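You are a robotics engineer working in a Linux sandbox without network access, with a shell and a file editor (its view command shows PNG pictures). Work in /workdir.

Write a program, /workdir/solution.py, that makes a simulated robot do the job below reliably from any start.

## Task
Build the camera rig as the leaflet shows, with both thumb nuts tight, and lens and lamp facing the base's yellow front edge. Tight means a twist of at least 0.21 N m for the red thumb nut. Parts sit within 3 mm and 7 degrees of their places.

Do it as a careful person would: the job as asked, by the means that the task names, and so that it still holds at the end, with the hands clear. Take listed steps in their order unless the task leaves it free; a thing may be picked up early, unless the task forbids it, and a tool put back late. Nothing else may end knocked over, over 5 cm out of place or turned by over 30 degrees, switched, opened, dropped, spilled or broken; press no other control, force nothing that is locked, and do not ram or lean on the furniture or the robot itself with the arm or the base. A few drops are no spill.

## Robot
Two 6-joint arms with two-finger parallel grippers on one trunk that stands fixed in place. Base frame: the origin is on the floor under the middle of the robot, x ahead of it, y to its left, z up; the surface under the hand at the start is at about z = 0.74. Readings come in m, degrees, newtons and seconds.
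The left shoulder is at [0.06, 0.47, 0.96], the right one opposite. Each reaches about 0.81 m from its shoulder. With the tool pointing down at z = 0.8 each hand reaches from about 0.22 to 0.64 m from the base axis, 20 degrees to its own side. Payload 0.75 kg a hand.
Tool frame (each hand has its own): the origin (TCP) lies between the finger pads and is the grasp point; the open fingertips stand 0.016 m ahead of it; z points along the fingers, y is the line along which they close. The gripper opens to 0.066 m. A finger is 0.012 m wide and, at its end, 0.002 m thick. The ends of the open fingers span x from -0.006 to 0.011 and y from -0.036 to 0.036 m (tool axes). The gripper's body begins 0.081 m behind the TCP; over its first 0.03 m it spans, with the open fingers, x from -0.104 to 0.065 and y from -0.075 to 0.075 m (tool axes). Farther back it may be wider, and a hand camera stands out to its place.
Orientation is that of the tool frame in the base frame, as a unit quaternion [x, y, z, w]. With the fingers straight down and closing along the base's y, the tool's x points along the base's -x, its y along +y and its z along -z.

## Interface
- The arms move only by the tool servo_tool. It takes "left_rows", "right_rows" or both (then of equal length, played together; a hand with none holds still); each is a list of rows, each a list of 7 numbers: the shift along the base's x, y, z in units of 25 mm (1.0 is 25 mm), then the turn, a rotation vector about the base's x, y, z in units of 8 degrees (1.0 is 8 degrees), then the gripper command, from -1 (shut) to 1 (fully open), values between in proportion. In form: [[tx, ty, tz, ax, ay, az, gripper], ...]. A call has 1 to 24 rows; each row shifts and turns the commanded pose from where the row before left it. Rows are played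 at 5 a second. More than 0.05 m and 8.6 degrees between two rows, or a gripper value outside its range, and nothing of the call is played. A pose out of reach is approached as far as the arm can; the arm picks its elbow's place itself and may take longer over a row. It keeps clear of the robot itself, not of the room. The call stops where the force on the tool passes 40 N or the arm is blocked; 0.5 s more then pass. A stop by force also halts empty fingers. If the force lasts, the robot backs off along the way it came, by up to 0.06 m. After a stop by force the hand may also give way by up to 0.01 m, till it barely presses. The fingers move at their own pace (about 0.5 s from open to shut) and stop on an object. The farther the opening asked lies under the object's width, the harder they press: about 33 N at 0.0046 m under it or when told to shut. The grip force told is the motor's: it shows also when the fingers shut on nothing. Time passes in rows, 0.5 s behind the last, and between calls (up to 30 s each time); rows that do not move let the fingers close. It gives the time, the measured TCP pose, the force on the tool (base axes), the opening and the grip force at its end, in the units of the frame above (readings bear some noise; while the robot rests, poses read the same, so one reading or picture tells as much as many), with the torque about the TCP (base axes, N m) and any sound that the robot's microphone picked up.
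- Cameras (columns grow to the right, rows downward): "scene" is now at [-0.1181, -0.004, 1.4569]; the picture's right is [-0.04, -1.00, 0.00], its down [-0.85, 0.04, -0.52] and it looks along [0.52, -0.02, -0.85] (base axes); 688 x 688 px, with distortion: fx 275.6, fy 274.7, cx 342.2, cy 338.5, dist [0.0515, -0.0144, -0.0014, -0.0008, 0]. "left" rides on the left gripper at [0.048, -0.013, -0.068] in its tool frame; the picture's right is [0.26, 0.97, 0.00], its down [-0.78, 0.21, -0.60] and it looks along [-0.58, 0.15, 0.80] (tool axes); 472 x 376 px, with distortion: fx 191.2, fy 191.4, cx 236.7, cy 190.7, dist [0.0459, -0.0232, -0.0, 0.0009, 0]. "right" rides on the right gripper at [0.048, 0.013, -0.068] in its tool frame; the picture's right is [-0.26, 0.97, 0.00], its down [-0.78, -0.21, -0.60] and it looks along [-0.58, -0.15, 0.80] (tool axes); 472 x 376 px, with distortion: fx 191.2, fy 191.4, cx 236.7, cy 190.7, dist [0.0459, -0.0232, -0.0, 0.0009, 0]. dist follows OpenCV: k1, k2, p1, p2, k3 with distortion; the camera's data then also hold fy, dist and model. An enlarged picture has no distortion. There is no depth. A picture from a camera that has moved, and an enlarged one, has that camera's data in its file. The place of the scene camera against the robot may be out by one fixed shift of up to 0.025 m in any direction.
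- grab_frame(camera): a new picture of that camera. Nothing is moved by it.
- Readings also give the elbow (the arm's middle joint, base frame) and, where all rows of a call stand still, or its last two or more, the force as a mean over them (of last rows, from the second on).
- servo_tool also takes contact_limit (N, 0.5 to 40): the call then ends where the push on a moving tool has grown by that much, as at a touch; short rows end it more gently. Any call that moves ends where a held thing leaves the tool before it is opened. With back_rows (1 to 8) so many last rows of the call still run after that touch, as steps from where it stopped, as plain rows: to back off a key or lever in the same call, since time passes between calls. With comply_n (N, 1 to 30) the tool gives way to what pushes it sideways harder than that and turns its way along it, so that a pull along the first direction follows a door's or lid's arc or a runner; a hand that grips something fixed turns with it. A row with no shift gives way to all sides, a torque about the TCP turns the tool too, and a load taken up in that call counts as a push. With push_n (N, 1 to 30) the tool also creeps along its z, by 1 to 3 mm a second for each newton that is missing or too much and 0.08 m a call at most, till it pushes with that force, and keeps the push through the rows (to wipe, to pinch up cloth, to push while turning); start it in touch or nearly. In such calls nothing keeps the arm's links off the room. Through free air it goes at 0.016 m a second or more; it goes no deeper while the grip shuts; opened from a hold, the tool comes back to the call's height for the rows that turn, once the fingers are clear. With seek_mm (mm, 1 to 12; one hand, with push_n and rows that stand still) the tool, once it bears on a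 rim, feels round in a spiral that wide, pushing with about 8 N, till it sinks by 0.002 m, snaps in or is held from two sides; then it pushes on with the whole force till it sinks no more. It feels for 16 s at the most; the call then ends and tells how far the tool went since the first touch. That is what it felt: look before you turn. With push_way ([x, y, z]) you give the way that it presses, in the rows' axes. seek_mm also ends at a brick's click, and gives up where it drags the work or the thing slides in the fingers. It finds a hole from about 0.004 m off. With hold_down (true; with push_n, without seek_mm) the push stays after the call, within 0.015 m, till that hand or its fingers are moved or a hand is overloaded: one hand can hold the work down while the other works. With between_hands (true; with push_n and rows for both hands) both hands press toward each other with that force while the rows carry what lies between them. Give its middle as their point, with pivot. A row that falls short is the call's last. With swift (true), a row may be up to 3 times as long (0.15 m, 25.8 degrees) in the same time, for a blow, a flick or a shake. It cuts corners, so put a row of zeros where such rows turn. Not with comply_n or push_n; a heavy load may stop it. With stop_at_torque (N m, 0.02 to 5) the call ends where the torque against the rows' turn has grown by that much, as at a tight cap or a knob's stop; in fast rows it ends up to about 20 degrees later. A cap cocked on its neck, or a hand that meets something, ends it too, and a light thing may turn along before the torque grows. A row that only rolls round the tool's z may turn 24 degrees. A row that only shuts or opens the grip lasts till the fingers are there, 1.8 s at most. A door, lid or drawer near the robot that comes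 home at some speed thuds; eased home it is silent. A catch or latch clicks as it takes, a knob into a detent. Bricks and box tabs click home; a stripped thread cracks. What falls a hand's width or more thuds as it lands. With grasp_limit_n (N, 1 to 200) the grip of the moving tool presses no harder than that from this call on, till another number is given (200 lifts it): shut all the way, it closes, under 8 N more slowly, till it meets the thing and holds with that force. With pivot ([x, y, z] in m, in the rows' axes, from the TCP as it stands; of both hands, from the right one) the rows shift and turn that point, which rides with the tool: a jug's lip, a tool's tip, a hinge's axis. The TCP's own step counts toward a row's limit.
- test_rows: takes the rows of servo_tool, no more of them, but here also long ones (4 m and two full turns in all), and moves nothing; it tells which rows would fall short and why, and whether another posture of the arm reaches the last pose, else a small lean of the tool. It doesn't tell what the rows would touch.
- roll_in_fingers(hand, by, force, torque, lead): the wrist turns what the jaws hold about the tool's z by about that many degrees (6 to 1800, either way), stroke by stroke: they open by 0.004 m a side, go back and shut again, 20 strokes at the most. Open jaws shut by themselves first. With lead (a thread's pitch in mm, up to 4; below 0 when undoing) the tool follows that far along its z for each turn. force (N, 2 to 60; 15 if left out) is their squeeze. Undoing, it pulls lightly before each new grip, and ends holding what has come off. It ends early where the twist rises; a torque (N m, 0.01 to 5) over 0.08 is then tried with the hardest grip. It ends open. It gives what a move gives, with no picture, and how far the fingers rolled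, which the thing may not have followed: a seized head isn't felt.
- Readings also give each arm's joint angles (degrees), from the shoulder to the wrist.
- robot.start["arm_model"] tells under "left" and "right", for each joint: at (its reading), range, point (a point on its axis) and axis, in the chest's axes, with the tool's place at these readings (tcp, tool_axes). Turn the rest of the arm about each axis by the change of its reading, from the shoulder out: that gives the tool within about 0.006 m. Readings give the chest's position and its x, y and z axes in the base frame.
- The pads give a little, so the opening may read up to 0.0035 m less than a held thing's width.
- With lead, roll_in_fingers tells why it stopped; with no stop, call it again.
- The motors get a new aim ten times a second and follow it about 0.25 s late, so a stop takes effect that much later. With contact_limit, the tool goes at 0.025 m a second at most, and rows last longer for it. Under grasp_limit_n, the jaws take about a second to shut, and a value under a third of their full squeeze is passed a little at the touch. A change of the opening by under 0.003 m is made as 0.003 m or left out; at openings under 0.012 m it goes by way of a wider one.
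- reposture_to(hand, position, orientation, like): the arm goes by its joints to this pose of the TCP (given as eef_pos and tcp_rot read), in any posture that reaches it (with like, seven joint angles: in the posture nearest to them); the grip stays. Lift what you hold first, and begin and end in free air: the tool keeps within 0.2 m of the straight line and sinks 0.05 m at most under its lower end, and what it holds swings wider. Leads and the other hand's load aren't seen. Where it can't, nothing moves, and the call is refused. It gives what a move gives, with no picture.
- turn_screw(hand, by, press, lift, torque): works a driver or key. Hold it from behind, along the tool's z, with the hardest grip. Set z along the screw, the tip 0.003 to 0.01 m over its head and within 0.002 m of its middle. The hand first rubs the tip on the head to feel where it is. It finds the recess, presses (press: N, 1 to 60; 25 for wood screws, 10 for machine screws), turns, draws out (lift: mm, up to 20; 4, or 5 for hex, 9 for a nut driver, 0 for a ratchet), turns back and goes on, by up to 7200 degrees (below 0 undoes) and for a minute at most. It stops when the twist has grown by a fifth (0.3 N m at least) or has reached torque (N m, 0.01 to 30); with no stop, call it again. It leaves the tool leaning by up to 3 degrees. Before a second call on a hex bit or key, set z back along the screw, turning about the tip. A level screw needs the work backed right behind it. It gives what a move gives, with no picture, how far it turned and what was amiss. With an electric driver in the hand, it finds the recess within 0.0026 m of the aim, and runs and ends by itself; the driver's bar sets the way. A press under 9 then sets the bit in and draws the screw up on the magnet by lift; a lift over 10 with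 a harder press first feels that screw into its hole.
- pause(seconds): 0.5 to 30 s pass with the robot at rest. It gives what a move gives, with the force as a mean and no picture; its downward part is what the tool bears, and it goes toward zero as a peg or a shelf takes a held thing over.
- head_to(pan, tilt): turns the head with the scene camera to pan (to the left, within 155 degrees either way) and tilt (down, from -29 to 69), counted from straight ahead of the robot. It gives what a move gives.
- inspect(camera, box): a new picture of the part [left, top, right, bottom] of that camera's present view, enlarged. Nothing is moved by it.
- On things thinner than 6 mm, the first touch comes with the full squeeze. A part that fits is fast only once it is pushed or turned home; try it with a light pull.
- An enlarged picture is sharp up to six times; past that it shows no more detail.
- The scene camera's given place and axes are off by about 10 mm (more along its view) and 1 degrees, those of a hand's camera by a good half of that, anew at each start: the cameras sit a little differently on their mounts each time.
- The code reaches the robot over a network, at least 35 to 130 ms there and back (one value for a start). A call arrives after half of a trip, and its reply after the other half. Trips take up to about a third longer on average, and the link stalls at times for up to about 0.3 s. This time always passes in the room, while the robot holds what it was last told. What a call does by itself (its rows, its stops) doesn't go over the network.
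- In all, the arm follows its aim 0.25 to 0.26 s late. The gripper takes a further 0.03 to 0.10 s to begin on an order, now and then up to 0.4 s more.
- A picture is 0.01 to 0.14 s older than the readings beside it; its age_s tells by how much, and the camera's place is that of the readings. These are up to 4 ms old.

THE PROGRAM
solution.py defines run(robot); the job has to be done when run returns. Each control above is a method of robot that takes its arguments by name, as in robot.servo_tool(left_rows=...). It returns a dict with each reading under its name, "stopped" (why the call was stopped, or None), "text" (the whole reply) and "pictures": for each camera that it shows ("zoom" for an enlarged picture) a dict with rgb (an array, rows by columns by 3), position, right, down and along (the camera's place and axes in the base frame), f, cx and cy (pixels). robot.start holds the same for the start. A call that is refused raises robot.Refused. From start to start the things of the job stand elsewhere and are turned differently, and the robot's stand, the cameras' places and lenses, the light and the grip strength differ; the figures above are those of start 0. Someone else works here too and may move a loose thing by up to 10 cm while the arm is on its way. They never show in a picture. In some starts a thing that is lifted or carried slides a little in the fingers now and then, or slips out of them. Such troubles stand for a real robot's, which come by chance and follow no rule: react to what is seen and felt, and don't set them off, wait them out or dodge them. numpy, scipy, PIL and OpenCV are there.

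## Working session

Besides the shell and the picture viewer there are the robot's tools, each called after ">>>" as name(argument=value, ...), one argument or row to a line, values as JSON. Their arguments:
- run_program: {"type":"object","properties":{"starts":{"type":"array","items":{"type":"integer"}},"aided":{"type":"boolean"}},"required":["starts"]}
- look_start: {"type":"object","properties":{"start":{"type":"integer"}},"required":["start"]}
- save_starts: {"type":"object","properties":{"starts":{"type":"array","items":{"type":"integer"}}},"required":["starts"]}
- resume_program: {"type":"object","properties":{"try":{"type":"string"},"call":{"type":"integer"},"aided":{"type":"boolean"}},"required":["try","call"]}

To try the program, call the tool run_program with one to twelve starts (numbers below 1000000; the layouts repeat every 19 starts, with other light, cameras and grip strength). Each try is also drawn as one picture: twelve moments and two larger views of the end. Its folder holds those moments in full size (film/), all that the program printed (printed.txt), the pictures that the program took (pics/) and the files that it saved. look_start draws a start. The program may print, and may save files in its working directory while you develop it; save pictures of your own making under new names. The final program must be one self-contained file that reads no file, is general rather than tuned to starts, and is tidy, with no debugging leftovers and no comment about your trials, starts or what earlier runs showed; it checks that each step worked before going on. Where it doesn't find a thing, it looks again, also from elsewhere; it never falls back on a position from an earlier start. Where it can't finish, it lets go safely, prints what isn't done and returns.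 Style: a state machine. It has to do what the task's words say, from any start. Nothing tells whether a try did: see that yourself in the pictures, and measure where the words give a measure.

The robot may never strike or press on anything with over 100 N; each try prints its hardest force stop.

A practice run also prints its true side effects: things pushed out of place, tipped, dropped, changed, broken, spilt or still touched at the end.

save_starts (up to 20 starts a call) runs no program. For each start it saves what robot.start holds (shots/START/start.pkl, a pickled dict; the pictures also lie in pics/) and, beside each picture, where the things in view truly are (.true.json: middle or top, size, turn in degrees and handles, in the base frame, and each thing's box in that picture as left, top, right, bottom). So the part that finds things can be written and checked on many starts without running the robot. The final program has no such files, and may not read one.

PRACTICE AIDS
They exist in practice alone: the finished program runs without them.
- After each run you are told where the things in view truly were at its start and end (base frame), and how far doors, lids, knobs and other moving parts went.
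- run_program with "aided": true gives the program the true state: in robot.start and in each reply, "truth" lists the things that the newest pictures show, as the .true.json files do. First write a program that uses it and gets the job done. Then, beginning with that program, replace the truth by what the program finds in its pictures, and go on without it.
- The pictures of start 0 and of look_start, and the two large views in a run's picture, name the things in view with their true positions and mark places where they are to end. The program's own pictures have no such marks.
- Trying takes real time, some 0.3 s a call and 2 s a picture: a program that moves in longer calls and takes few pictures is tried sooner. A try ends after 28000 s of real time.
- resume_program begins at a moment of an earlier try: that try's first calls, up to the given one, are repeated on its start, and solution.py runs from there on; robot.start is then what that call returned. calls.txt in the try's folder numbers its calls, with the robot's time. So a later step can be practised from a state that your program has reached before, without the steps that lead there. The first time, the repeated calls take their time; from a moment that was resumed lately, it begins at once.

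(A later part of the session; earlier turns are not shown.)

>>> run_program(
  starts=[70,71,72,73],
  aided=true,
)

```text
start 70: the program ran to its end; ended at 1201 s after 981 calls; force stops 0; side effects: none; picture: runs/026_start70/film.png
truly, at the start (base frame, m): camera rig base middle [0.459, -0.05, 0.755], turned -142.0 degrees; square post middle [0.509, 0.267, 0.798], turned -87.0 degrees; square post middle [0.513, 0.197, 0.798], turned -87.0 degrees; blue cross bar middle [0.415, 0.337, 0.767], turned 3.0 degrees; camera cradle middle [0.444, -0.514, 0.754], turned -28.0 degrees; small camera middle [0.441, -0.291, 0.783], turned -70.0 degrees; small video lamp middle [0.429, 0.263, 0.783], turned -87.0 degrees; amber lamp filter middle [0.432, 0.198, 0.775], turned -87.0 degrees; stick microphone middle [0.53, -0.42, 0.787], turned -90.0 degrees; yellow windscreen middle [0.445, -0.41, 0.78], turned -90.0 degrees; green battery pack middle [0.36, -0.35, 0.772], turned -102.0 degrees; red thumb nut middle [0.344, 0.258, 0.767], turned -87.0 degrees; red thumb nut middle [0.348, 0.19, 0.767], turned -87.0 degrees; first gear tray middle [0.419, 0.262, 0.75], turned -87.0 degrees; second gear tray middle [0.44, -0.35, 0.75], turned -90.0 degrees
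truly, at the end (base frame, m): camera rig base middle [0.335, -0.006, 0.755], turned -100.0 degrees; square post middle [0.376, 0.05, 0.804], turned -10.0 degrees; square post middle [0.354, -0.072, 0.804], turned -101.0 degrees; blue cross bar middle [0.365, -0.01, 0.842], turned 80.0 degrees; camera cradle middle [0.365, -0.01, 0.856], turned -100.0 degrees; small camera middle [0.361, -0.009, 0.889], turned -100.0 degrees; small video lamp middle [0.405, 0.288, 0.772], turned 140.0 degrees; amber lamp filter middle [0.433, 0.197, 0.775], turned -87.0 degrees; stick microphone middle [0.345, -0.123, 0.876], turned 16.0 degrees; yellow windscreen middle [0.344, -0.122, 0.909], turned 151.0 degrees; green battery pack middle [0.304, 0.0, 0.773], turned -100.0 degrees; red thumb nut middle [0.354, -0.072, 0.863], turned 88.0 degrees; red thumb nut middle [0.392, 0.087, 0.777], turned -1.0 degrees; letter z block middle [0.532, 0.547, 0.753], turned -170.0 degrees; letter p block middle [0.532, 0.483, 0.753], turned -98.0 degrees; letter s block middle [0.594, 0.575, 0.753], turned -169.0 degrees

start 71: the program ran to its end; ended at 1150 s after 845 calls; force stops 0; side effects: none; picture: runs/026_start71/film.png
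truly, at the start (base frame, m): camera rig base middle [0.435, -0.151, 0.755], turned -92.0 degrees; square post middle [0.543, 0.168, 0.798], turned -88.0 degrees; square post middle [0.546, 0.098, 0.798], turned -88.0 degrees; blue cross bar middle [0.451, 0.24, 0.767], turned 2.0 degrees; camera cradle middle [0.527, -0.341, 0.754], turned 173.0 degrees; small camera middle [0.433, -0.442, 0.783], turned -67.0 degrees; small video lamp middle [0.463, 0.165, 0.783], turned -88.0 degrees; amber lamp filter middle [0.466, 0.1, 0.775], turned -88.0 degrees; stick microphone middle [0.528, -0.566, 0.787], turned -87.0 degrees; yellow windscreen middle [0.443, -0.56, 0.78], turned -87.0 degrees; green battery pack middle [0.355, -0.504, 0.772], turned -99.0 degrees; red thumb nut middle [0.378, 0.162, 0.767], turned -88.0 degrees; red thumb nut middle [0.381, 0.094, 0.767], turned -88.0 degrees; second gear tray middle [0.435, -0.5, 0.75], turned -87.0 degrees; first gear tray middle [0.453, 0.165, 0.75], turned -88.0 degrees; camera rig leaflet middle [0.734, -0.155, 0.873], turned -95.0 degrees
truly, at the end (base frame, m): camera rig base middle [0.346, -0.07, 0.755], turned -36.0 degrees; square post middle [0.313, -0.009, 0.804], turned -126.0 degrees; square post middle [0.415, -0.081, 0.804], turned -126.0 degrees; blue cross bar middle [0.364, -0.047, 0.842], turned 145.0 degrees; camera cradle middle [0.364, -0.047, 0.856], turned 146.0 degrees; small camera middle [0.362, -0.051, 0.889], turned -34.0 degrees; small video lamp middle [0.271, 0.019, 0.872], turned -36.0 degrees; amber lamp filter middle [0.292, 0.125, 0.742], turned -173.0 degrees; stick microphone middle [0.457, -0.113, 0.876], turned -51.0 degrees; yellow windscreen middle [0.457, -0.113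, 0.909], turned -33.0 degrees; green battery pack middle [0.328, -0.095, 0.773], turned -35.0 degrees; red thumb nut middle [0.415, -0.081, 0.863], turned -138.0 degrees; red thumb nut middle [0.313, -0.009, 0.863], turned -155.0 degrees; second gear tray middle [0.435, -0.5, 0.75], turned -87.0 degrees

start 72: the program ran to its end; ended at 812 s after 499 calls; force stops 0; side effects: none; picture: runs/026_start72/film.png
truly, at the start (base frame, m): camera rig base middle [0.524, 0.002, 0.755], turned 136.0 degrees; square post middle [0.557, 0.296, 0.798], turned -83.0 degrees; square post middle [0.566, 0.227, 0.798], turned -83.0 degrees; blue cross bar middle [0.459, 0.359, 0.767], turned 7.0 degrees; camera cradle middle [0.494, -0.434, 0.759], turned 96.0 degrees; small camera middle [0.423, -0.231, 0.783], turned -56.0 degrees; small video lamp middle [0.478, 0.286, 0.783], turned -83.0 degrees; amber lamp filter middle [0.486, 0.222, 0.775], turned -83.0 degrees; stick microphone middle [0.54, -0.335, 0.787], turned -76.0 degrees; yellow windscreen middle [0.455, -0.345, 0.78], turned -76.0 degrees; green battery pack middle [0.359, -0.307, 0.772], turned -88.0 degrees; red thumb nut middle [0.394, 0.275, 0.767], turned -83.0 degrees; red thumb nut middle [0.402, 0.208, 0.767], turned -83.0 degrees; first gear tray middle [0.468, 0.285, 0.75], turned -83.0 degrees; letter p block middle [0.582, 0.533, 0.753], turned -98.0 degrees; second gear tray middle [0.436, -0.288, 0.75], turned -76.0 degrees
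truly, at the end (base frame, m): camera rig base middle [0.353, 0.094, 0.755], turned -170.0 degrees; square post middle [0.42, 0.076, 0.804], turned -170.0 degrees; square post middle [0.298, 0.053, 0.804], turned -80.0 degrees; blue cross bar middle [0.434, 0.184, 0.773], turned 10.0 degrees; camera cradle middle [0.494, -0.434, 0.759], turned 96.0 degrees; small camera middle [0.423, -0.231, 0.783], turned -56.0 degrees; small video lamp middle [0.476, 0.296, 0.783], turned -84.0 degrees; amber lamp filter middle [0.482, 0.233, 0.775], turned -85.0 degrees; stick microphone middle [0.54, -0.335, 0.787], turned -76.0 degrees; yellow windscreen middle [0.455, -0.345, 0.78], turned -76.0 degrees; green battery pack middle [0.348, 0.125, 0.773], turned 10.0 degrees; red thumb nut middle [0.392, 0.287, 0.767], turned -84.0 degrees; red thumb nut middle [0.398, 0.219, 0.767], turned -84.0 degrees; letter z block middle [0.582, 0.597, 0.753], turned -170.0 degrees; letter p block middle [0.582, 0.533, 0.753], turned -98.0 degrees

start 73: the program ran to its end; ended at 1165 s after 895 calls; force stops 0; side effects: none; picture: runs/026_start73/film.png
truly, at the start (base frame, m): camera rig base middle [0.518, -0.077, 0.755], turned -80.0 degrees; square post middle [0.582, 0.224, 0.798], turned -80.0 degrees; square post middle [0.594, 0.155, 0.798], turned -80.0 degrees; blue cross bar middle [0.481, 0.283, 0.767], turned 10.0 degrees; camera cradle middle [0.667, -0.442, 0.754], turned -99.0 degrees; small camera middle [0.485, -0.299, 0.783], turned -68.0 degrees; small video lamp middle [0.503, 0.211, 0.783], turned -80.0 degrees; amber lamp filter middle [0.514, 0.147, 0.775], turned -80.0 degrees; stick microphone middle [0.579, -0.424, 0.787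], turned -88.0 degrees; yellow windscreen middle [0.494, -0.417, 0.78], turned -88.0 degrees; green battery pack middle [0.407, -0.36, 0.772], turned -100.0 degrees; red thumb nut middle [0.419, 0.197, 0.767], turned -80.0 degrees; red thumb nut middle [0.431, 0.13, 0.767], turned -80.0 degrees; first gear tray middle [0.493, 0.209, 0.75], turned -80.0 degrees; letter p block middle [0.582, 0.483, 0.753], turned -98.0 degrees
truly, at the end (base frame, m): camera rig base middle [0.329, -0.036, 0.755], turned -79.0 degrees; square post middle [0.346, 0.03, 0.804], turned -80.0 degrees; square post middle [0.37, -0.091, 0.804], turned -80.0 degrees; blue cross bar middle [0.357, -0.031, 0.842], turned -79.0 degrees; camera cradle middle [0.357, -0.03, 0.856], turned 101.0 degrees; small camera middle [0.353, -0.03, 0.889], turned -79.0 degrees; small video lamp middle [0.336, 0.082, 0.872], turned -79.0 degrees; amber lamp filter middle [0.331, 0.081, 0.892], turned 101.0 degrees; stick microphone middle [0.378, -0.143, 0.876], turned -115.0 degrees; yellow windscreen middle [0.378, -0.143, 0.909], turned -64.0 degrees; green battery pack middle [0.298, -0.043, 0.773], turned 102.0 degrees; red thumb nut middle [0.346, 0.03, 0.864], turned 28.0 degrees; red thumb nut middle [0.37, -0.091, 0.863], turned 134.0 degrees; letter z block middle [0.582, 0.547, 0.753], turned -170.0 degrees
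```

```bash
cd /workdir && cat > dev/drops.sh <<'EOF'
#!/bin/sh
# drops.sh RUNDIR : the outcome of forced drops
grep -vE "^   (slide|settle|grip|roll|dip|press)|^  L|recapture|^ final|^ survey|forced drop|\] (choose|screw|carry|verify|push_home|start_thread|tighten|recover|insert|lay_down|prepare|locate|drag|check|finish|report)|VERDICT|heard: (thud|click)" $1/out.txt | sed -e 's/FORCED DROP/DROP/' -e 's/^\[[0-9]* #\([0-9]*\)\]/#\1/' -e 's/   TRUTH/ T/' -e 's/   FOUND/ F/' | cut -c1-150 | awk '{ if ($0 ~ /^#[0-9]+ pick/ && p !~ /^(DROP| T| F|the|no )/ ) printf "\n%s",$0; else printf " | %s",$0; p=$0 } END {print ""}'
EOF
chmod +x dev/drops.sh; for s in 70 71 72 73; do echo == $s; dev/drops.sh runs/026_start$s | grep -E "DROP|the |GIVEN|!!" | cut -c1-900; done
```

```text
== 70
#93 pick battery right w38 c0.3 0>0 | DROP battery f=0.83 at [299 -13 856] |  T [([0.323, -0.022, 0.782], -100.0, 0)] |  F True  [298 -13 782] t179  E[-0 0 0] t0 | #125 pick battery right w38 c0.3 0>0
#172 pick post left w20 c0.0 0>0 | DROP post f=1.00 at [351 60 848] |  T [([0.375, 0.049, 0.804], -11.0, 0), ([0.513, 0.197, 0.798], -87.0, 0)] |  F True seated [351 60 805] t0  E[0 1 0] t0 | #208 revisit 
#258 pick bar left w28 c0.9 0>0 | DROP bar f=0.13 at [374 357 871] |  T [([0.401, 0.345, 0.767], 3.0, 0)] |  F True  [375 356 767] t0  E[-2 2 -0] t0 | #291 pick bar left w28 c0.5 0>0
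#331 pick nut left w26 c0.1 0>0 | DROP nut f=0.91 at [340 76 902] |  T [([0.345, 0.258, 0.767], -87.0, 0), ([0.392, 0.087, 0.777], -1.0, 0)] |  F True  [368 98 778] t0  E[-1 1 1] t0 | no way to take the nut to its place | no way to take the nut to its place | #372 search  | no way to take the nut to its place | no way to take the nut to its place | GIVEN UP nut
#414 pick nut left w26 c0.4 14>15 via [34 -3 85] | DROP nut f=0.00 at [321 268 814] |  T [([0.347, 0.257, 0.767], -87.0, 0), ([0.392, 0.087, 0.777], -1.0, 0)] |  F True  [322 268 767] t0  E[-2 1 0] t0 | #443 pick nut left w26 c0.4 14>15 via [34 -3 85]
#518 pick lamp left w16 c0.0 0>0 | DROP lamp f=0.08 at [400 275 849] |  T [([0.479, 0.263, 0.772], -90.0, 90)] |  F True  [456 273 772] t89  E[-1 1 -0] t90 | #550 pick lamp left w58 c3.2 15^>75 | the lamp is not where it should be | the lamp is not where it should be | the lamp is not where it should be | #615 pick lamp left w58 c3.9 30>60^ |    !! servo_tool stopped in row 8 (left hand): the held thing left the tool; the commanded pose is now the measured one [] | the left arm was stopped: stopped in row 8 (left hand): the held thing left the tool; the commanded pose is now the measured one | GIVEN UP lamp
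#640 pick cradle right w4 c2.3 61>0 | DROP cradle f=0.17 at [378 -499 909] |  T [([0.501, -0.371, 0.778], -99.0, 41)] |  F True  [479 -363 778] t41  E[1 -0 -0] t41 | #672 pick cradle right w38 c0.7 11^>30
#724 pick microphone right w22 c0.0 0>0 | DROP microphone f=0.82 at [342 -168 924] |  T [([0.321, -0.195, 0.751], 112.0, 90)] |  F True  [298 -187 751] t89  E[-0 -1 -0] t90 | #755 pick microphone right w22 c3.7 0>90
#800 pick camera right w56 c0.3 0>0 | DROP camera f=0.04 at [412 -286 847] |  T [([0.37, -0.293, 0.778], -78.0, 81)] |  F True  [348 -286 778] t82  E[1 -1 0] t81 | #829 pick camera right w56 c2.5 39>45^ via [39 -28 76]
#908 pick windscreen right w32 c0.0 0>0 | DROP windscreen f=0.46 at [390 -316 930] |  T [([0.411, -0.324, 0.78], -38.0, 0)] |  F True  [390 -316 781] t0  E[1 -0 1] t0 | #940 pick windscreen right w32 c0.0 0>0 | The rig is built. | END t=1201 calls=981 cpu=123
== 71
#75 pick battery right w38 c0.2 0>0 | DROP battery f=0.56 at [399 -289 857] |  T [([0.377, -0.279, 0.752], -10.0, 0)] |  F True  [373 -294 752] t179  E[-1 -1 -0] t0 | #105 pick battery right w38 c0.2 0>0
#225 pick bar left w28 c0.8 14>15 | DROP bar f=0.00 at [450 229 810] |  T [([0.452, 0.242, 0.767], 3.0, 0)] |  F True  [452 229 767] t0  E[2 0 -0] t0 | #252 pick bar left w28 c1.0 15>15
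#293 pick nut left w26 c0.1 0>0 | the nut is not where it should be | #307 pick nut left w26 c0.3 0>0
#349 pick nut left w26 c0.4 14>15 via [34 -4 85] | DROP nut f=0.65 at [351 62 905] |  T [([0.346, 0.162, 0.767], -12.0, 0), ([0.313, -0.009, 0.863], -157.0, 0)] |  F True  [346 149 767] t0  E[1 1 0] t0 | #378 pick nut left w26 c0.4 15>15 via [34 -4 85]
#460 pick lamp left w16 c0.0 0>0 | DROP lamp f=0.94 at [260 24 914] |  T [([0.264, 0.066, 0.77], 8.0, 40)] |  F True  [264 52 770] t40  E[1 1 0] t40 | #491 pick lamp left w16 c1.4 40>0
#547 pick cradle right w14 c5.9 33^>89 | DROP cradle f=0.27 at [467 -367 927] |  T [([0.469, -0.352, 0.754], 172.0, 61)] |  F True  [466 -368 754] t61  E[-1 -2 0] t61 | #579 pick cradle right w14 c5.3 31^>90
#617 pick microphone right w22 c0.0 0>0 | DROP microphone f=1.00 at [454 -124 910] |  T [([0.46, -0.109, 0.933], -166.0, 1)] |  F True  [456 -124 954] t0  E[-2 -1 21] t1 | #669 pick filter left w4 c0.3 0>0 | DROP filter f=0.59 at [341 85 960] |  T [([0.292, 0.125, 0.742], -173.0, 90)] |  F True  [292 111 742] t89  E[1 1 -0] t90 | no way to take the filter to its place | no way to take the filter to its place | #710 search  | no way to take the filter to its place | no way to take the filter to its place | GIVEN UP filter
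#764 pick windscreen right w32 c0.0 0>0 | DROP windscreen f=0.07 at [457 -553 834] |  T [([0.461, -0.536, 0.78], -82.0, 0)] |  F True  [457 -553 781] t0  E[-3 -2 1] t0 | #798 pick windscreen right w32 c0.0 0>0 | The rig is built. | END t=1150 calls=845 cpu=233
== 72
 |    !! servo_tool stopped in row 5 (left hand): the held thing left the tool; the commanded pose is now the measured one []
#226 pick post left w20 c0.0 0>0 | DROP post f=0.16 at [520 334 908] |  T [([0.534, 0.311, 0.814], -85.0, 0), ([0.563, 0.234, 0.798], -84.0, 0)] |  F True  [521 333 814] t0  E[-1 1 0] t0 | #254 pick post left w20 c0.0 0>0
#292 pick post left w20 c0.1 0>0 | DROP post f=0.82 at [271 97 929] |  T [([0.42, 0.076, 0.804], -170.0, 0), ([0.283, 0.077, 0.824], 99.0, 0)] |  F True  [524 216 770] t89  E[114 119 -34] t0 | #324 pick post left w20 c0.4 15>15 via [34 -7 75] | the post is not where it should be | #337 pick post left w20 c0.8 0>0 via [28 3 75] | the post is not where it should be | #354 search  | no way to take the post to its place | #389 pick post left w20 c0.0 0>0
#431 pick bar left w28 c0.6 0>0 | DROP bar f=0.62 at [424 214 875] |  T [([0.434, 0.184, 0.773], 10.0, 149)] |  F True  [429 207 767] t0  E[5 2 -6] t149 | no way to take the bar to its place | no way to take the bar to its place | #474 search  | no way to take the bar to its place | no way to take the bar to its place | Not done: bar, nut, nut, lamp, cradle, microphone, filter, camera, windscreen | END t=812 calls=499 cpu=174
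== 73
#91 pick battery right w38 c0.2 0>0 | DROP battery f=0.26 at [405 -270 854] |  T [([0.405, -0.29, 0.772], -135.0, 0)] |  F True  [403 -270 772] t179  E[6 1 -0] t0 | #120 pick battery right w38 c0.2 0>0
#156 pick post left w20 c0.2 14>14 | DROP post f=1.00 at [338 50 844] |  T [([0.346, 0.031, 0.804], -78.0, 0), ([0.594, 0.155, 0.798], -80.0, 0)] |  F True seated [338 49 805] t0  E[-1 0 0] t0 | #190 revisit 
#195 pick post left w20 c0.8 30>30 | DROP post f=0.00 at [584 179 842] |  T [([0.346, 0.031, 0.804], -78.0, 0), ([0.593, 0.154, 0.798], -80.0, 0)] |  F True  [584 178 798] t0  E[-2 5 0] t0 | #225 pick post left w20 c0.8 29>30
#322 pick nut left w26 c0.1 0>0 | DROP nut f=0.99 at [338 51 885] |  T [([0.346, 0.03, 0.864], 29.0, 0), ([0.429, 0.129, 0.767], -81.0, 0)] |  F True seated [338 50 856] t0  E[-1 1 -8] t0 | #351 revisit 
#452 pick lamp left w16 c0.0 0>0 | DROP lamp f=0.00 at [490 234 828] |  T [([0.501, 0.211, 0.783], -81.0, 0)] |  F True  [491 233 783] t0  E[-4 4 -0] t0 | #485 pick lamp left w16 c0.1 0>0
#533 pick cradle right w14 c3.0 32>31 via [44 -55 75] | DROP cradle f=0.85 at [430 -561 826] |  T [([0.475, -0.565, 0.754], -153.0, 61)] |  F True  [481 -544 754] t61  E[11 2 0] t61 | #570 pick cradle right w14 c2.0 28>28 via [45 -55 75]
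#637 pick microphone right w22 c0.0 0>0 | DROP microphone f=0.09 at [571 -404 873] |  T [([0.546, -0.397, 0.771], -144.0, 90)] |  F True  [550 -374 771] t89  E[9 3 -0] t90 | #667 pick microphone right w22 c2.5 15^>74
#708 pick filter left w4 c0.3 0>0 | DROP filter f=0.29 at [468 190 925] |  T [([0.511, 0.172, 0.762], -81.0, 90)] |  F True  [503 195 762] t89  E[-3 4 -0] t90 | #743 pick filter left w50 c2.0 0>0 via [41 27 76]
#852 pick windscreen right w32 c0.0 0>0 | DROP windscreen f=1.00 at [375 -123 958] |  T [([0.378, -0.143, 0.909], -64.0, 0)] |  F True seated [376 -123 910] t0  E[2 2 1] t0 | #885 revisit  | The rig is built. | END t=1165 calls=895 cpu=152
```

```bash
cd /workdir; ls; ls src dev runs; wc -l src/*; cp -r src /tmp/src_v6
```

```text
__pycache__
build.sh
dev
pics
runs
shots
solution.py
src
start0
dev:
an1.py
an2.py
an_rep.py
basic.py
brief.sh
cache
cams11.pkl
cams9.pkl
drops.sh
err1.py
fing.py
h_col2.py
h_collect.py
h_drop.py
h_e1.py
h_e2.py
h_log.py
h_rep.py
h_x.py
jobs.py
lib.py
looks.py
meas.pkl
meas1.py
meas2.py
mont.py
params.py
plot.py
reg.sh
sets.py
show.py
showm.py
sim.sh
t1.py
t_cr.py
t_find.py
t_firm.py
t_grasp.py
t_hand.py
t_k.py
t_look.py
t_opt.py
t_opt2.py
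t_parts.py
t_plan.py
t_plays.py
t_recap.py
t_reg.py
t_reg2.py
t_seek.py
t_shape.py
t_show.py
t_sim.py
t_slips.py
t_str.py
t_survey.py

runs:
002_start0
003_start0
003_start1
003_start2
003_start3
004_start1
004_start2
005_start11
005_start9
006_start2
007_start2
008_start0
008_start3
009_start11
009_start9
010_start20
010_start21
010_start22
010_start25
010_start26
010_start27
010_start29
010_start31
010_start33
010_start34
010_start35
010_start37
011_start26
011_start31
012_start26
012_start31
013_start31
014_start31
015_start31
016_start31
017_start22
017_start26
018_start38
018_start39
019_start42
019_start43
019_start47
019_start49
019_start51
019_start55
020_start57
020_start58
020_start59
021_start57
022_start57
023_start60
023_start61
023_start62
023_start63
024_start64
024_start65
024_start66
024_start67
024_start68
024_start69
025_start70
025_start71
025_start72
025_start73
026_start70
026_start71
026_start72
026_start73

src:
00_head.py
10_shapes.py
20_parts.py
30_vision.py
40_arms.py
45_cameras.py
50_bench.py
60_sight.py
70_plan.py
80_job.py
   105 src/00_head.py
   163 src/10_shapes.py
   107 src/20_parts.py
   331 src/30_vision.py
   306 src/40_arms.py
    65 src/45_cameras.py
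   310 src/50_bench.py
   152 src/60_sight.py
   351 src/70_plan.py
   446 src/80_job.py
  2336 total
```

```bash
cd /workdir; cat src/00_head.py src/10_shapes.py src/20_parts.py
```

```text
"""Builds the camera rig of the leaflet with two soft arms.

The program keeps a model of the table and fits it to the cameras' pictures by the parts' edges.
Each part is found, gripped, lined up over its seat by sight, set in and checked. A state machine
(class Job) takes the leaflet's steps in order and goes back to looking whenever a check fails.
"""
import collections
import contextlib
import functools
import itertools

import cv2
import numpy as np
from numpy.lib.stride_tricks import sliding_window_view
from scipy import ndimage
from scipy.spatial import ConvexHull
from scipy.spatial.transform import Rotation

cv2.setNumThreads(1)

MM = 0.001
DEG = np.pi / 180
TABLE_Z = 0.74
UP = np.array([0.0, 0.0, 1.0])
SIDES = ("left", "right")


# ---------------------------------------------------------------- poses

def rot_about(axis, angle):
    i, j = (axis + 1) % 3, (axis + 2) % 3
    R = np.zeros(np.shape(angle) + (3, 3))
    R[..., axis, axis] = 1
    R[..., i, i] = R[..., j, j] = np.cos(angle)
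    R[..., j, i] = np.sin(angle)
    R[..., i, j] = -R[..., j, i]
    return R


rot_x, rot_y, rot_z = (functools.partial(rot_about, axis) for axis in range(3))


def rot_exp(w):
    return cv2.Rodrigues(np.asarray(w, float))[0]


def rot_log(R):
    return Rotation.from_matrix(R).as_rotvec()


def pose(p=(0, 0, 0), R=np.eye(3)):
    """A 4 x 4 pose, or a stack of them."""
    T = np.zeros(np.broadcast_shapes(np.shape(p)[:-1], R.shape[:-2]) + (4, 4))
    T[..., :3, 3], T[..., :3, :3], T[..., 3, 3] = p, R, 1
    return T


inv = np.linalg.inv


def carry(T, points):
    return np.asarray(points) @ T[:3, :3].T + T[:3, 3]


def shifted(T, by):
    return pose(T[..., :3, 3] + by, T[..., :3, :3])


def nudged(T, d):
    """T shifted by d[:3] and turned about its own origin by d[3:], both in the outer axes."""
    return pose(T[:3, 3] + d[:3], rot_exp(d[3:]) @ T[:3, :3])


def difference(T, origin):
    """The d for which nudged(origin, d) is T."""
    return np.r_[T[:3, 3] - origin[:3, 3], rot_log(T[:3, :3] @ origin[:3, :3].T)]


def norm(v):
    return np.sqrt(np.sum(np.square(v), axis=-1))


def unit(v):
    v = np.asarray(v, float)
    return v / (norm(v)[..., None] + 1e-12)


def dot(a, b):
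    return np.sum(a * b, axis=-1)


def wrap(a):
    return (a + np.pi) % (2 * np.pi) - np.pi


def angle_between(a, b):
    return np.arccos(np.clip(dot(unit(a), unit(b)), -1, 1))


def turn_onto(a, b):
    """The smallest rotation that takes direction a to direction b."""
    axis = np.cross(unit(a), unit(b))
    if norm(axis) < 1e-9:
        axis = np.cross(a, [0.6, 0.8, 0.1])
    return rot_exp(unit(axis) * angle_between(a, b))


# ---------------------------------------------------------------- shapes

UNKNOWN, WOOD, GREY, SLATE, BLACK, METAL, BLUE, RED, GREEN, YELLOW, AMBER, WHITE, LEDS = range(13)
PAINT = np.array([(120, 120, 120), (190, 170, 135), (160, 170, 185), (65, 70, 80), (48, 48, 52),
                  (150, 152, 158), (55, 105, 200), (200, 45, 50), (65, 150, 95), (210, 185, 20),
                  (205, 135, 35), (215, 215, 212), (175, 170, 140)], float)


def rectangle(width, depth):
    return np.array([[1, 1], [-1, 1], [-1, -1], [1, -1]]) * [width / 2, depth / 2]


def circle(diameter, corners=24):
    a = (np.arange(corners) + 0.5) * 2 * np.pi / corners
    return np.c_[np.cos(a), np.sin(a)] * diameter / (1 + np.cos(np.pi / corners))


class Piece:
    """A stack of outlines, given in mm: a convex block, or a hollow with its mouth on top."""

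    def __init__(self, levels, paint, at=(0, 0, 0), R=None, rounded=0.0, hollow=False, through=False):
        rings = np.array([np.c_[outline, np.full(len(outline), z)] for z, outline in levels], float)
        R = np.eye(3) if R is None else R
        self.rings = (rings @ R.T + at) * MM
        self.axis, self.paint, self.rounded = R[:, 2], paint, rounded * MM
        self.hollow, self.through = hollow, through
        ahead = np.roll(self.rings, -1, axis=1)
        self.sides = unit(np.cross(ahead[1:] - self.rings[:-1], self.rings[1:] - ahead[:-1]))

    def planes(self):
        """Outward normals and offsets of the faces; a hollow leaves out its chamfer."""
        count = 1 if self.hollow else len(self.sides)
        normals = np.r_[self.sides[:count].reshape(-1, 3), [-self.axis, self.axis]]
        offsets = (self.rings[:count + 1].reshape(-1, 3) @ normals.T).max(axis=0)
        if self.hollow:
            offsets[:-2] += 0.5 * MM
            offsets[-2:] = offsets[-2] + MM * self.through, self.rings[-1, 0] @ self.axis + MM
        return np.c_[normals, offsets]

    def edges(self):
        """Rows of: both ends, both faces' normals, rounding, paint, and whether the edge is a groove."""
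        sides = -self.sides if self.hollow else self.sides
        floor = self.hollow and not self.through
        n = self.rings.shape[1]
        faces = np.r_[np.tile(self.axis if floor else -self.axis, (1, n, 1)), sides, np.tile(self.axis, (1, n, 1))]
        groove = np.zeros(self.rings.shape[:2] + (1,))
        groove[0] = floor
        around = np.dstack([self.rings, np.roll(self.rings, -1, axis=1), faces[:-1], faces[1:], groove])
        upright = np.dstack([self.rings[:-1], self.rings[1:], np.roll(sides, 1, axis=1), sides,
                             np.full(sides.shape[:2], self.hollow)])
        rows = np.r_[around.reshape(-1, 13), upright.reshape(-1, 13)]
        return np.c_[rows[:, :12], np.full(len(rows), self.rounded), np.full(len(rows), self.paint), rows[:, 12]]


def block(size, at, paint, rounded=0.0, R=None):
    outline = rectangle(*size[:2])
    return Piece([(0, outline), (size[2], outline)], paint, at, R, rounded)


def rod(profile, at, paint, R=None, corners=24, rounded=0.0):
    return Piece([(z, circle(d, corners)) for z, d in profile], paint, at, R, rounded)


def socket(size, depth, chamfer, at, paint, through=False, R=None):
    """A hole under the point at; size is a diameter or a width and a depth."""
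    def outline(more):
        return circle(size + more, 20) if np.isscalar(size) else rectangle(size[0] + more, size[1] + more)
    levels = [(-depth, outline(0)), (-chamfer, outline(0)), (0, outline(2 * chamfer))]
    return Piece(levels, paint, at, R, hollow=True, through=through)


class Shape:
    """Convex blocks less some hollows."""

    def __init__(self, *pieces):
        blocks = [p for p in pieces if not p.hollow]
        planes = [p.planes() for p in blocks + [p for p in pieces if p.hollow]]
        self.blocks = blocks
        self.planes = np.concatenate(planes).astype(np.float32)
        self.first = np.cumsum([0] + [len(p) for p in planes[:-1]])
        self.paints = np.array([p.paint for p in blocks])
        self.edges = np.concatenate([p.edges() for p in pieces])
        self.corners = np.concatenate([p.rings.reshape(-1, 3) for p in blocks])
        self.low, self.high = self.corners.min(axis=0), self.corners.max(axis=0)
        self.centre = (self.low + self.high) / 2
        self.radius = norm(self.corners - self.centre).max()

    def cast(self, origin, rays):
        """How far each ray goes till it meets the shape, and the paint that it meets."""
        slope = self.planes[:, :3] @ rays.T.astype(np.float32)
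        slope[np.abs(slope) < 1e-7] = 1e-7
        t = (self.planes[:, 3] - self.planes[:, :3] @ origin.astype(np.float32))[:, None] / slope
        enter = np.maximum.reduceat(np.where(slope < 0, t, -9), self.first)
        leave = np.minimum.reduceat(np.where(slope > 0, t, 9), self.first)
        n = len(self.paints)
        hit = enter[:n]
        for begin, end in zip(enter[n:], leave[n:]):
            hit = np.where((begin <= hit) & (hit <= end), end, hit)
        hit = np.where((hit < leave[:n]) & (hit > 0), hit, np.inf)
        return hit.min(axis=0), self.paints[hit.argmin(axis=0)]

    def distance(self, points):
        """A lower bound of each point's distance from the shape, below zero inside it."""
        outside = np.maximum.reduceat(self.planes[:, :3] @ points.T - self.planes[:, 3:], self.first)
        n = len(self.paints)
        solid = outside[:n].min(axis=0)
        return np.maximum(solid, -outside[n:].min(axis=0)) if len(outside) > n else solid

    def skin(self, spacing):
        """Points spread over the blocks' surfaces."""
        points = []
        for piece in self.blocks:
            rings = piece.rings[:, ::max(1, piece.rings.shape[1] // 8)]
            ends = [np.broadcast_to(ring.mean(axis=0), (1,) + ring.shape) for ring in (rings[0], rings[-1])]
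            rings = np.r_[ends[0], rings, ends[1]]
            ahead = np.roll(rings, -1, axis=1)
            for a, b, c, d in zip(*(r.reshape(-1, 3) for r in (rings[:-1], ahead[:-1], rings[1:], ahead[1:]))):
                u = np.linspace(0, 1, int(max(norm(b - a), norm(d - c)) / spacing) + 2)[:, None, None]
                v = np.linspace(0, 1, int(norm(c - a) / spacing) + 2)[:, None]
                points.append(((a + (b - a) * u) * (1 - v) + (c + (d - c) * u) * v).reshape(-1, 3))
        points = np.concatenate(points)
        return points[np.unique(np.round(points / (0.6 * spacing)), axis=0, return_index=True)[1]]


class Body:
    """A shape at a place, which is given in its parent's frame or else in the room's."""

    def __init__(self, name, shape=None, local=None, parent=None):
        self.name, self.shape, self.parent = name, shape, parent
        self.local = np.eye(4) if local is None else local

    @property
    def pose(self):
        return self.local if self.parent is None else self.parent.pose @ self.local

    @property
    def centre(self):
        return carry(self.pose, self.shape.centre)

    def put(self, T, parent=None):
        self.parent = parent
        self.local = T if parent is None else inv(parent.pose) @ T

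    def lineage(self):
        return [self] + (self.parent.lineage() if self.parent else [])


def cast(bodies, origin, rays):
    """For each ray: the distance to the first body that it meets, the paint there and that body's index."""
    far, paint, which = np.full(len(rays), np.inf), np.full(len(rays), UNKNOWN), np.full(len(rays), -1)
    for index, body in enumerate(bodies):
        T = body.pose
        to = carry(T, body.shape.centre) - origin
        along = rays @ to
        near = np.flatnonzero((to @ to - along ** 2 < body.shape.radius ** 2) & (along > -body.shape.radius))
        if len(near):
            t, met = body.shape.cast((origin - T[:3, 3]) @ T[:3, :3], rays[near] @ T[:3, :3])
            closer = t < far[near]
            near = near[closer]
            far[near], paint[near], which[near] = t[closer], met[closer], index
    return far, paint, which


# ---------------------------------------------------------------- the kit

class Kind:
    """A sort of part. Its origin is at its foot, x runs along its width and its front faces -y.

    turns tells in how many headings it looks the same, flips whether it also does so upside down.
    Each grip is (axis, width, point, cost): the fingers close along that axis on that point, in mm.
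    A tray may have holes for it: slots tells where they are, and sunk how deep it stands in them.
    """

    def __init__(self, name, paint, shape, turns=1, flips=False, grips=(), sunk=0, slots=()):
        self.name, self.paint, self.shape, self.grips, self.sunk = name, paint, shape, grips, sunk * MM
        self.slots = [pose(np.array([x, y, 20 - sunk]) * MM) for x, y in slots]
        self.turns, self.large = turns, paint in (SLATE, GREY)
        self.round = turns > 4
        twins = pose(R=rot_z(np.arange(turns) * 2 * np.pi / turns))
        flip = pose((0, 0, shape.high[2]), rot_x(np.pi))
        self.twins = np.r_[twins, twins @ flip] if flips else twins
        self.skin = shape.skin(max(5 * MM, shape.radius / 14))

    def apart(self, T, other):
        """How far the part's corners lie from where they would in the other pose, at the most."""
        corners = self.shape.corners
        twins = other @ self.twins
        return norm(corners @ np.swapaxes(twins[:, :3, :3], 1, 2) + twins[:, None, :3, 3] - carry(T, corners)).max(axis=1).min()

    def rests(self):
        """The poses in which it may lie on a level floor: with the turn after which each repeats, and the lean that tips it."""
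        corners, weight = self.shape.corners, self.skin.mean(axis=0)
        faces = ConvexHull(corners).equations
        rests, ups = [], []
        for up in -faces[np.argsort(faces[:, :3] @ weight + faces[:, 3])[::-1], :3]:
            R = turn_onto(up, UP)
            turned = (corners - weight) @ R.T
            feet = turned[turned[:, 2] < turned[:, 2].min() + 0.3 * MM, :2]
            same = self.twins[:, :3, :3] @ up
            margin = (feet @ circle(2, 16).T).max(axis=0).min()
            if margin > 0.3 * MM and all(angle_between(same, other).min() > 14 * DEG for other in ups):
                ups.append(up)
                lift = -(corners @ R.T)[:, 2].min()
                rests.append((pose(np.r_[-(R @ self.shape.centre)[:2], lift], R), 2 * np.pi / np.sum(same @ up > 0.999),
                              np.arctan2(margin, -turned[:, 2].min())))
        return rests


def lamp_shape():
    rails = [block((3.4, 8.2, 47.7), (s * 27.3, -8.9, 20), BLACK, 0.4) for s in (-1, 1)]
    lips = [block((7, 2.5, 47.7), (s * 25.5, -11.75, 20), BLACK, 0.4) for s in (-1, 1)]
    return Shape(block((12, 12, 12), (0, 0, 0), METAL, 0.7), block((22, 20, 8), (0, 0, 12), BLACK, 1),
                 block((58.2, 16, 50), (0, 3.2, 20), BLACK, 2.1), block((58, 8.2, 4), (0, -8.9, 20), BLACK, 0.4),
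                 block((42, 0.2, 42), (0, -4.9, 24.7), LEDS), *rails, *lips)


def windscreen_shape():
    bow = np.radians([0, 25, 47, 68, 90])
    profile = [(3.7 * (1 - np.cos(a)), 32 - 7.4 * (1 - np.sin(a))) for a in bow]
    profile += [(42 - 12 * (1 - np.cos(a)), 32 - 24 * (1 - np.sin(a))) for a in bow[::-1]]
    return Shape(rod(profile, (0, 0, 0), YELLOW, corners=24), socket(17, 28, 1, (0, 0, 0), YELLOW, R=rot_x(np.pi)))


X, Y, Z = range(3)
POST_HOLES = [(-62, 30, 30), (62, 30, 30)]
BAR_HOLES = [(-114, 0, 14), (0, 0, 14), (114, 0, 14)]

BASE = Kind("base", SLATE, Shape(
    block((230, 130, 30), (0, 0, 0), SLATE, 2.5), block((200, 5.2, 0.2), (0, -59.3, 30), YELLOW),
    socket((71.2, 39.4), 9, 1.7, (0, -32.2, 30), SLATE), *[socket((21.2, 21.2), 20, 1.5, at, SLATE) for at in POST_HOLES]),
    grips=[(Y, 13.4, (x, -58.3, z), z - 26.5) for x in (-20, 0, 20) for z in (26.5, 27.5)]
    + [(axis, width, (s * x, y, z), (z - 24) / 3) for axis, width, x, y in ((Y, 24.5, 62, 52.7), (X, 42.5, 93.7, 30))
       for s in (-1, 1) for z in (24, 27)])
TRAY = Kind("tray", GREY, Shape(block((230, 270, 20), (0, 0, 0), GREY, 3)), 2)
BATTERY = Kind("battery", GREEN, Shape(block((70, 38, 24), (0, 0, 0), GREEN, 2.2)), 2, True,
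               [(Y, 38, (0, 0, 15.5), 0), (Y, 38, (0, 0, 17.5), 0.4), (Y, 38, (0, 0, 19.5), 1), (Z, 24, (0, 5, 12), 1.5)])
POST = Kind("post", METAL, Shape(
    block((20, 20, 85), (0, 0, 0), METAL, 0.9), rod([(85, 7.8), (108, 7.8), (109, 6)], (0, 0, 0), METAL, corners=16)), 4, False,
    [(Y, 20, (0, 0, 56), 0), (Y, 20, (0, 0, 68), 0.5), (Y, 20, (0, 0, 42), 0.5)], 16, [(0, 90), (70, 90)])
BAR = Kind("bar", BLUE, Shape(
    block((260, 28, 14), (0, 0, 0), BLUE, 0.5), *[socket((13, 13), 14, 0.2, at, BLUE, True) for at in BAR_HOLES],
    *[socket(9.3, 14, 0.2, (x, 0, 14), BLUE, True) for x in (-62, 62)]), 2, True,
    [(Y, 28, (0, 0, 6.8), 0), (Y, 28, (0, 0, 8.5), 0.4), (Z, 14, (0, 0, 7), 2)])
NUT = Kind("nut", RED, Shape(
    rod([(0, 18.5), (5, 18.5)], (0, 0, 0), RED), rod([(5, 27.8), (13.7, 27.8), (15, 25.5)], (0, 0, 0), RED, corners=8),
    socket(8.5, 15, 0.1, (0, 0, 15), RED, True)), 8, False,
    [(Y, 26.4, (2.5, 0, 7.5), 0)])
LAMP = Kind("lamp", BLACK, lamp_shape(), 1, False,
            [(Y, 16, (0, 3.2, 48), 0), (Y, 16, (0, 3.2, 58), 0.6), (X, 58, (0, 3, 46), 0.4), (X, 58, (0, 3, 58), 0.8)], 12, [(0, 11)])
CRADLE = Kind("cradle", BLACK, Shape(
    block((12, 12, 12), (0, 0, 0), METAL, 0.7), block((24, 22, 12), (0, 0, 12), BLACK, 1.2),
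    block((66, 38, 14), (0, 0, 24), BLACK, 0.6), socket((57.2, 29.2), 9, 1.2, (0, 0, 38), BLACK)), 2, False,
    [(Y, 38, (0, 0, 29), 0), (Y, 38, (0, 0, 31.5), 0.2), (Y, 4.4, (0, 16.8, 35), 1.5), (Z, 14, (0, 17, 31), 1.5), (Z, 14, (26, 17, 31), 2)]
    + [(X, 4.3, (30.85, y, 35), 0.8) for y in (-7, 0, 7)] + [(X, 24, (0, 7, 15), 0.8), (Y, 22, (0, 0, 16), 1), (X, 12, (0, 0, 6), 1.5)],
    12, [(-65, 90.5)])
MIC = Kind("microphone", BLACK, Shape(
    rod([(0, 10.5), (0.75, 12), (12, 12)], (0, 0, 0), METAL, corners=16), rod([(12, 22), (52, 22)], (0, 0, 0), BLACK),
    rod([(52, 16), (77, 16), (79, 12)], (0, 0, 0), METAL, corners=16)), 24, False,
    [(Y, 22, (0, 0, 32), 0), (Y, 22, (0, 0, 42), 0.4)], 12, [(70, 90)])
FILTER = Kind("filter", AMBER, Shape(block((50, 4, 62), (0, 0, 0), AMBER, 1)), 2, True,
              [(Y, 4, (0, 0, 53), 0), (Y, 4, (0, 0, 56), 0.4), (X, 50, (0, 0, 53), 1)]
              + [(X, 50, (0, y, 54), 1.5) for y in (-4.2, 4.2)], 16, [(65, 10)])
CAMERA = Kind("camera", WHITE, Shape(
    block((56, 28, 45), (0, 0, 0), WHITE, 1.3), rod([(0, 26), (8.3, 26)], (8, -14, 28), BLACK, rot_x(np.pi / 2)),
    rod([(0, 8), (1.6, 8)], (-16, 0, 45), RED, corners=16)), 1, False,
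    [(X, 56, (0, 0, 22), 0), (X, 56, (0, 0, 31), 0.4), (Y, 28, (-18, 0, 25), 0.5), (Y, 28, (-18, 0, 33), 0.9), (Z, 45, (5, 0, 22.5), 2)])
WINDSCREEN = Kind("windscreen", YELLOW, windscreen_shape(), 24, False, [(Y, 32, (0, 0, 16), 0), (Y, 32, (0, 0, 24), 0.4)])
```

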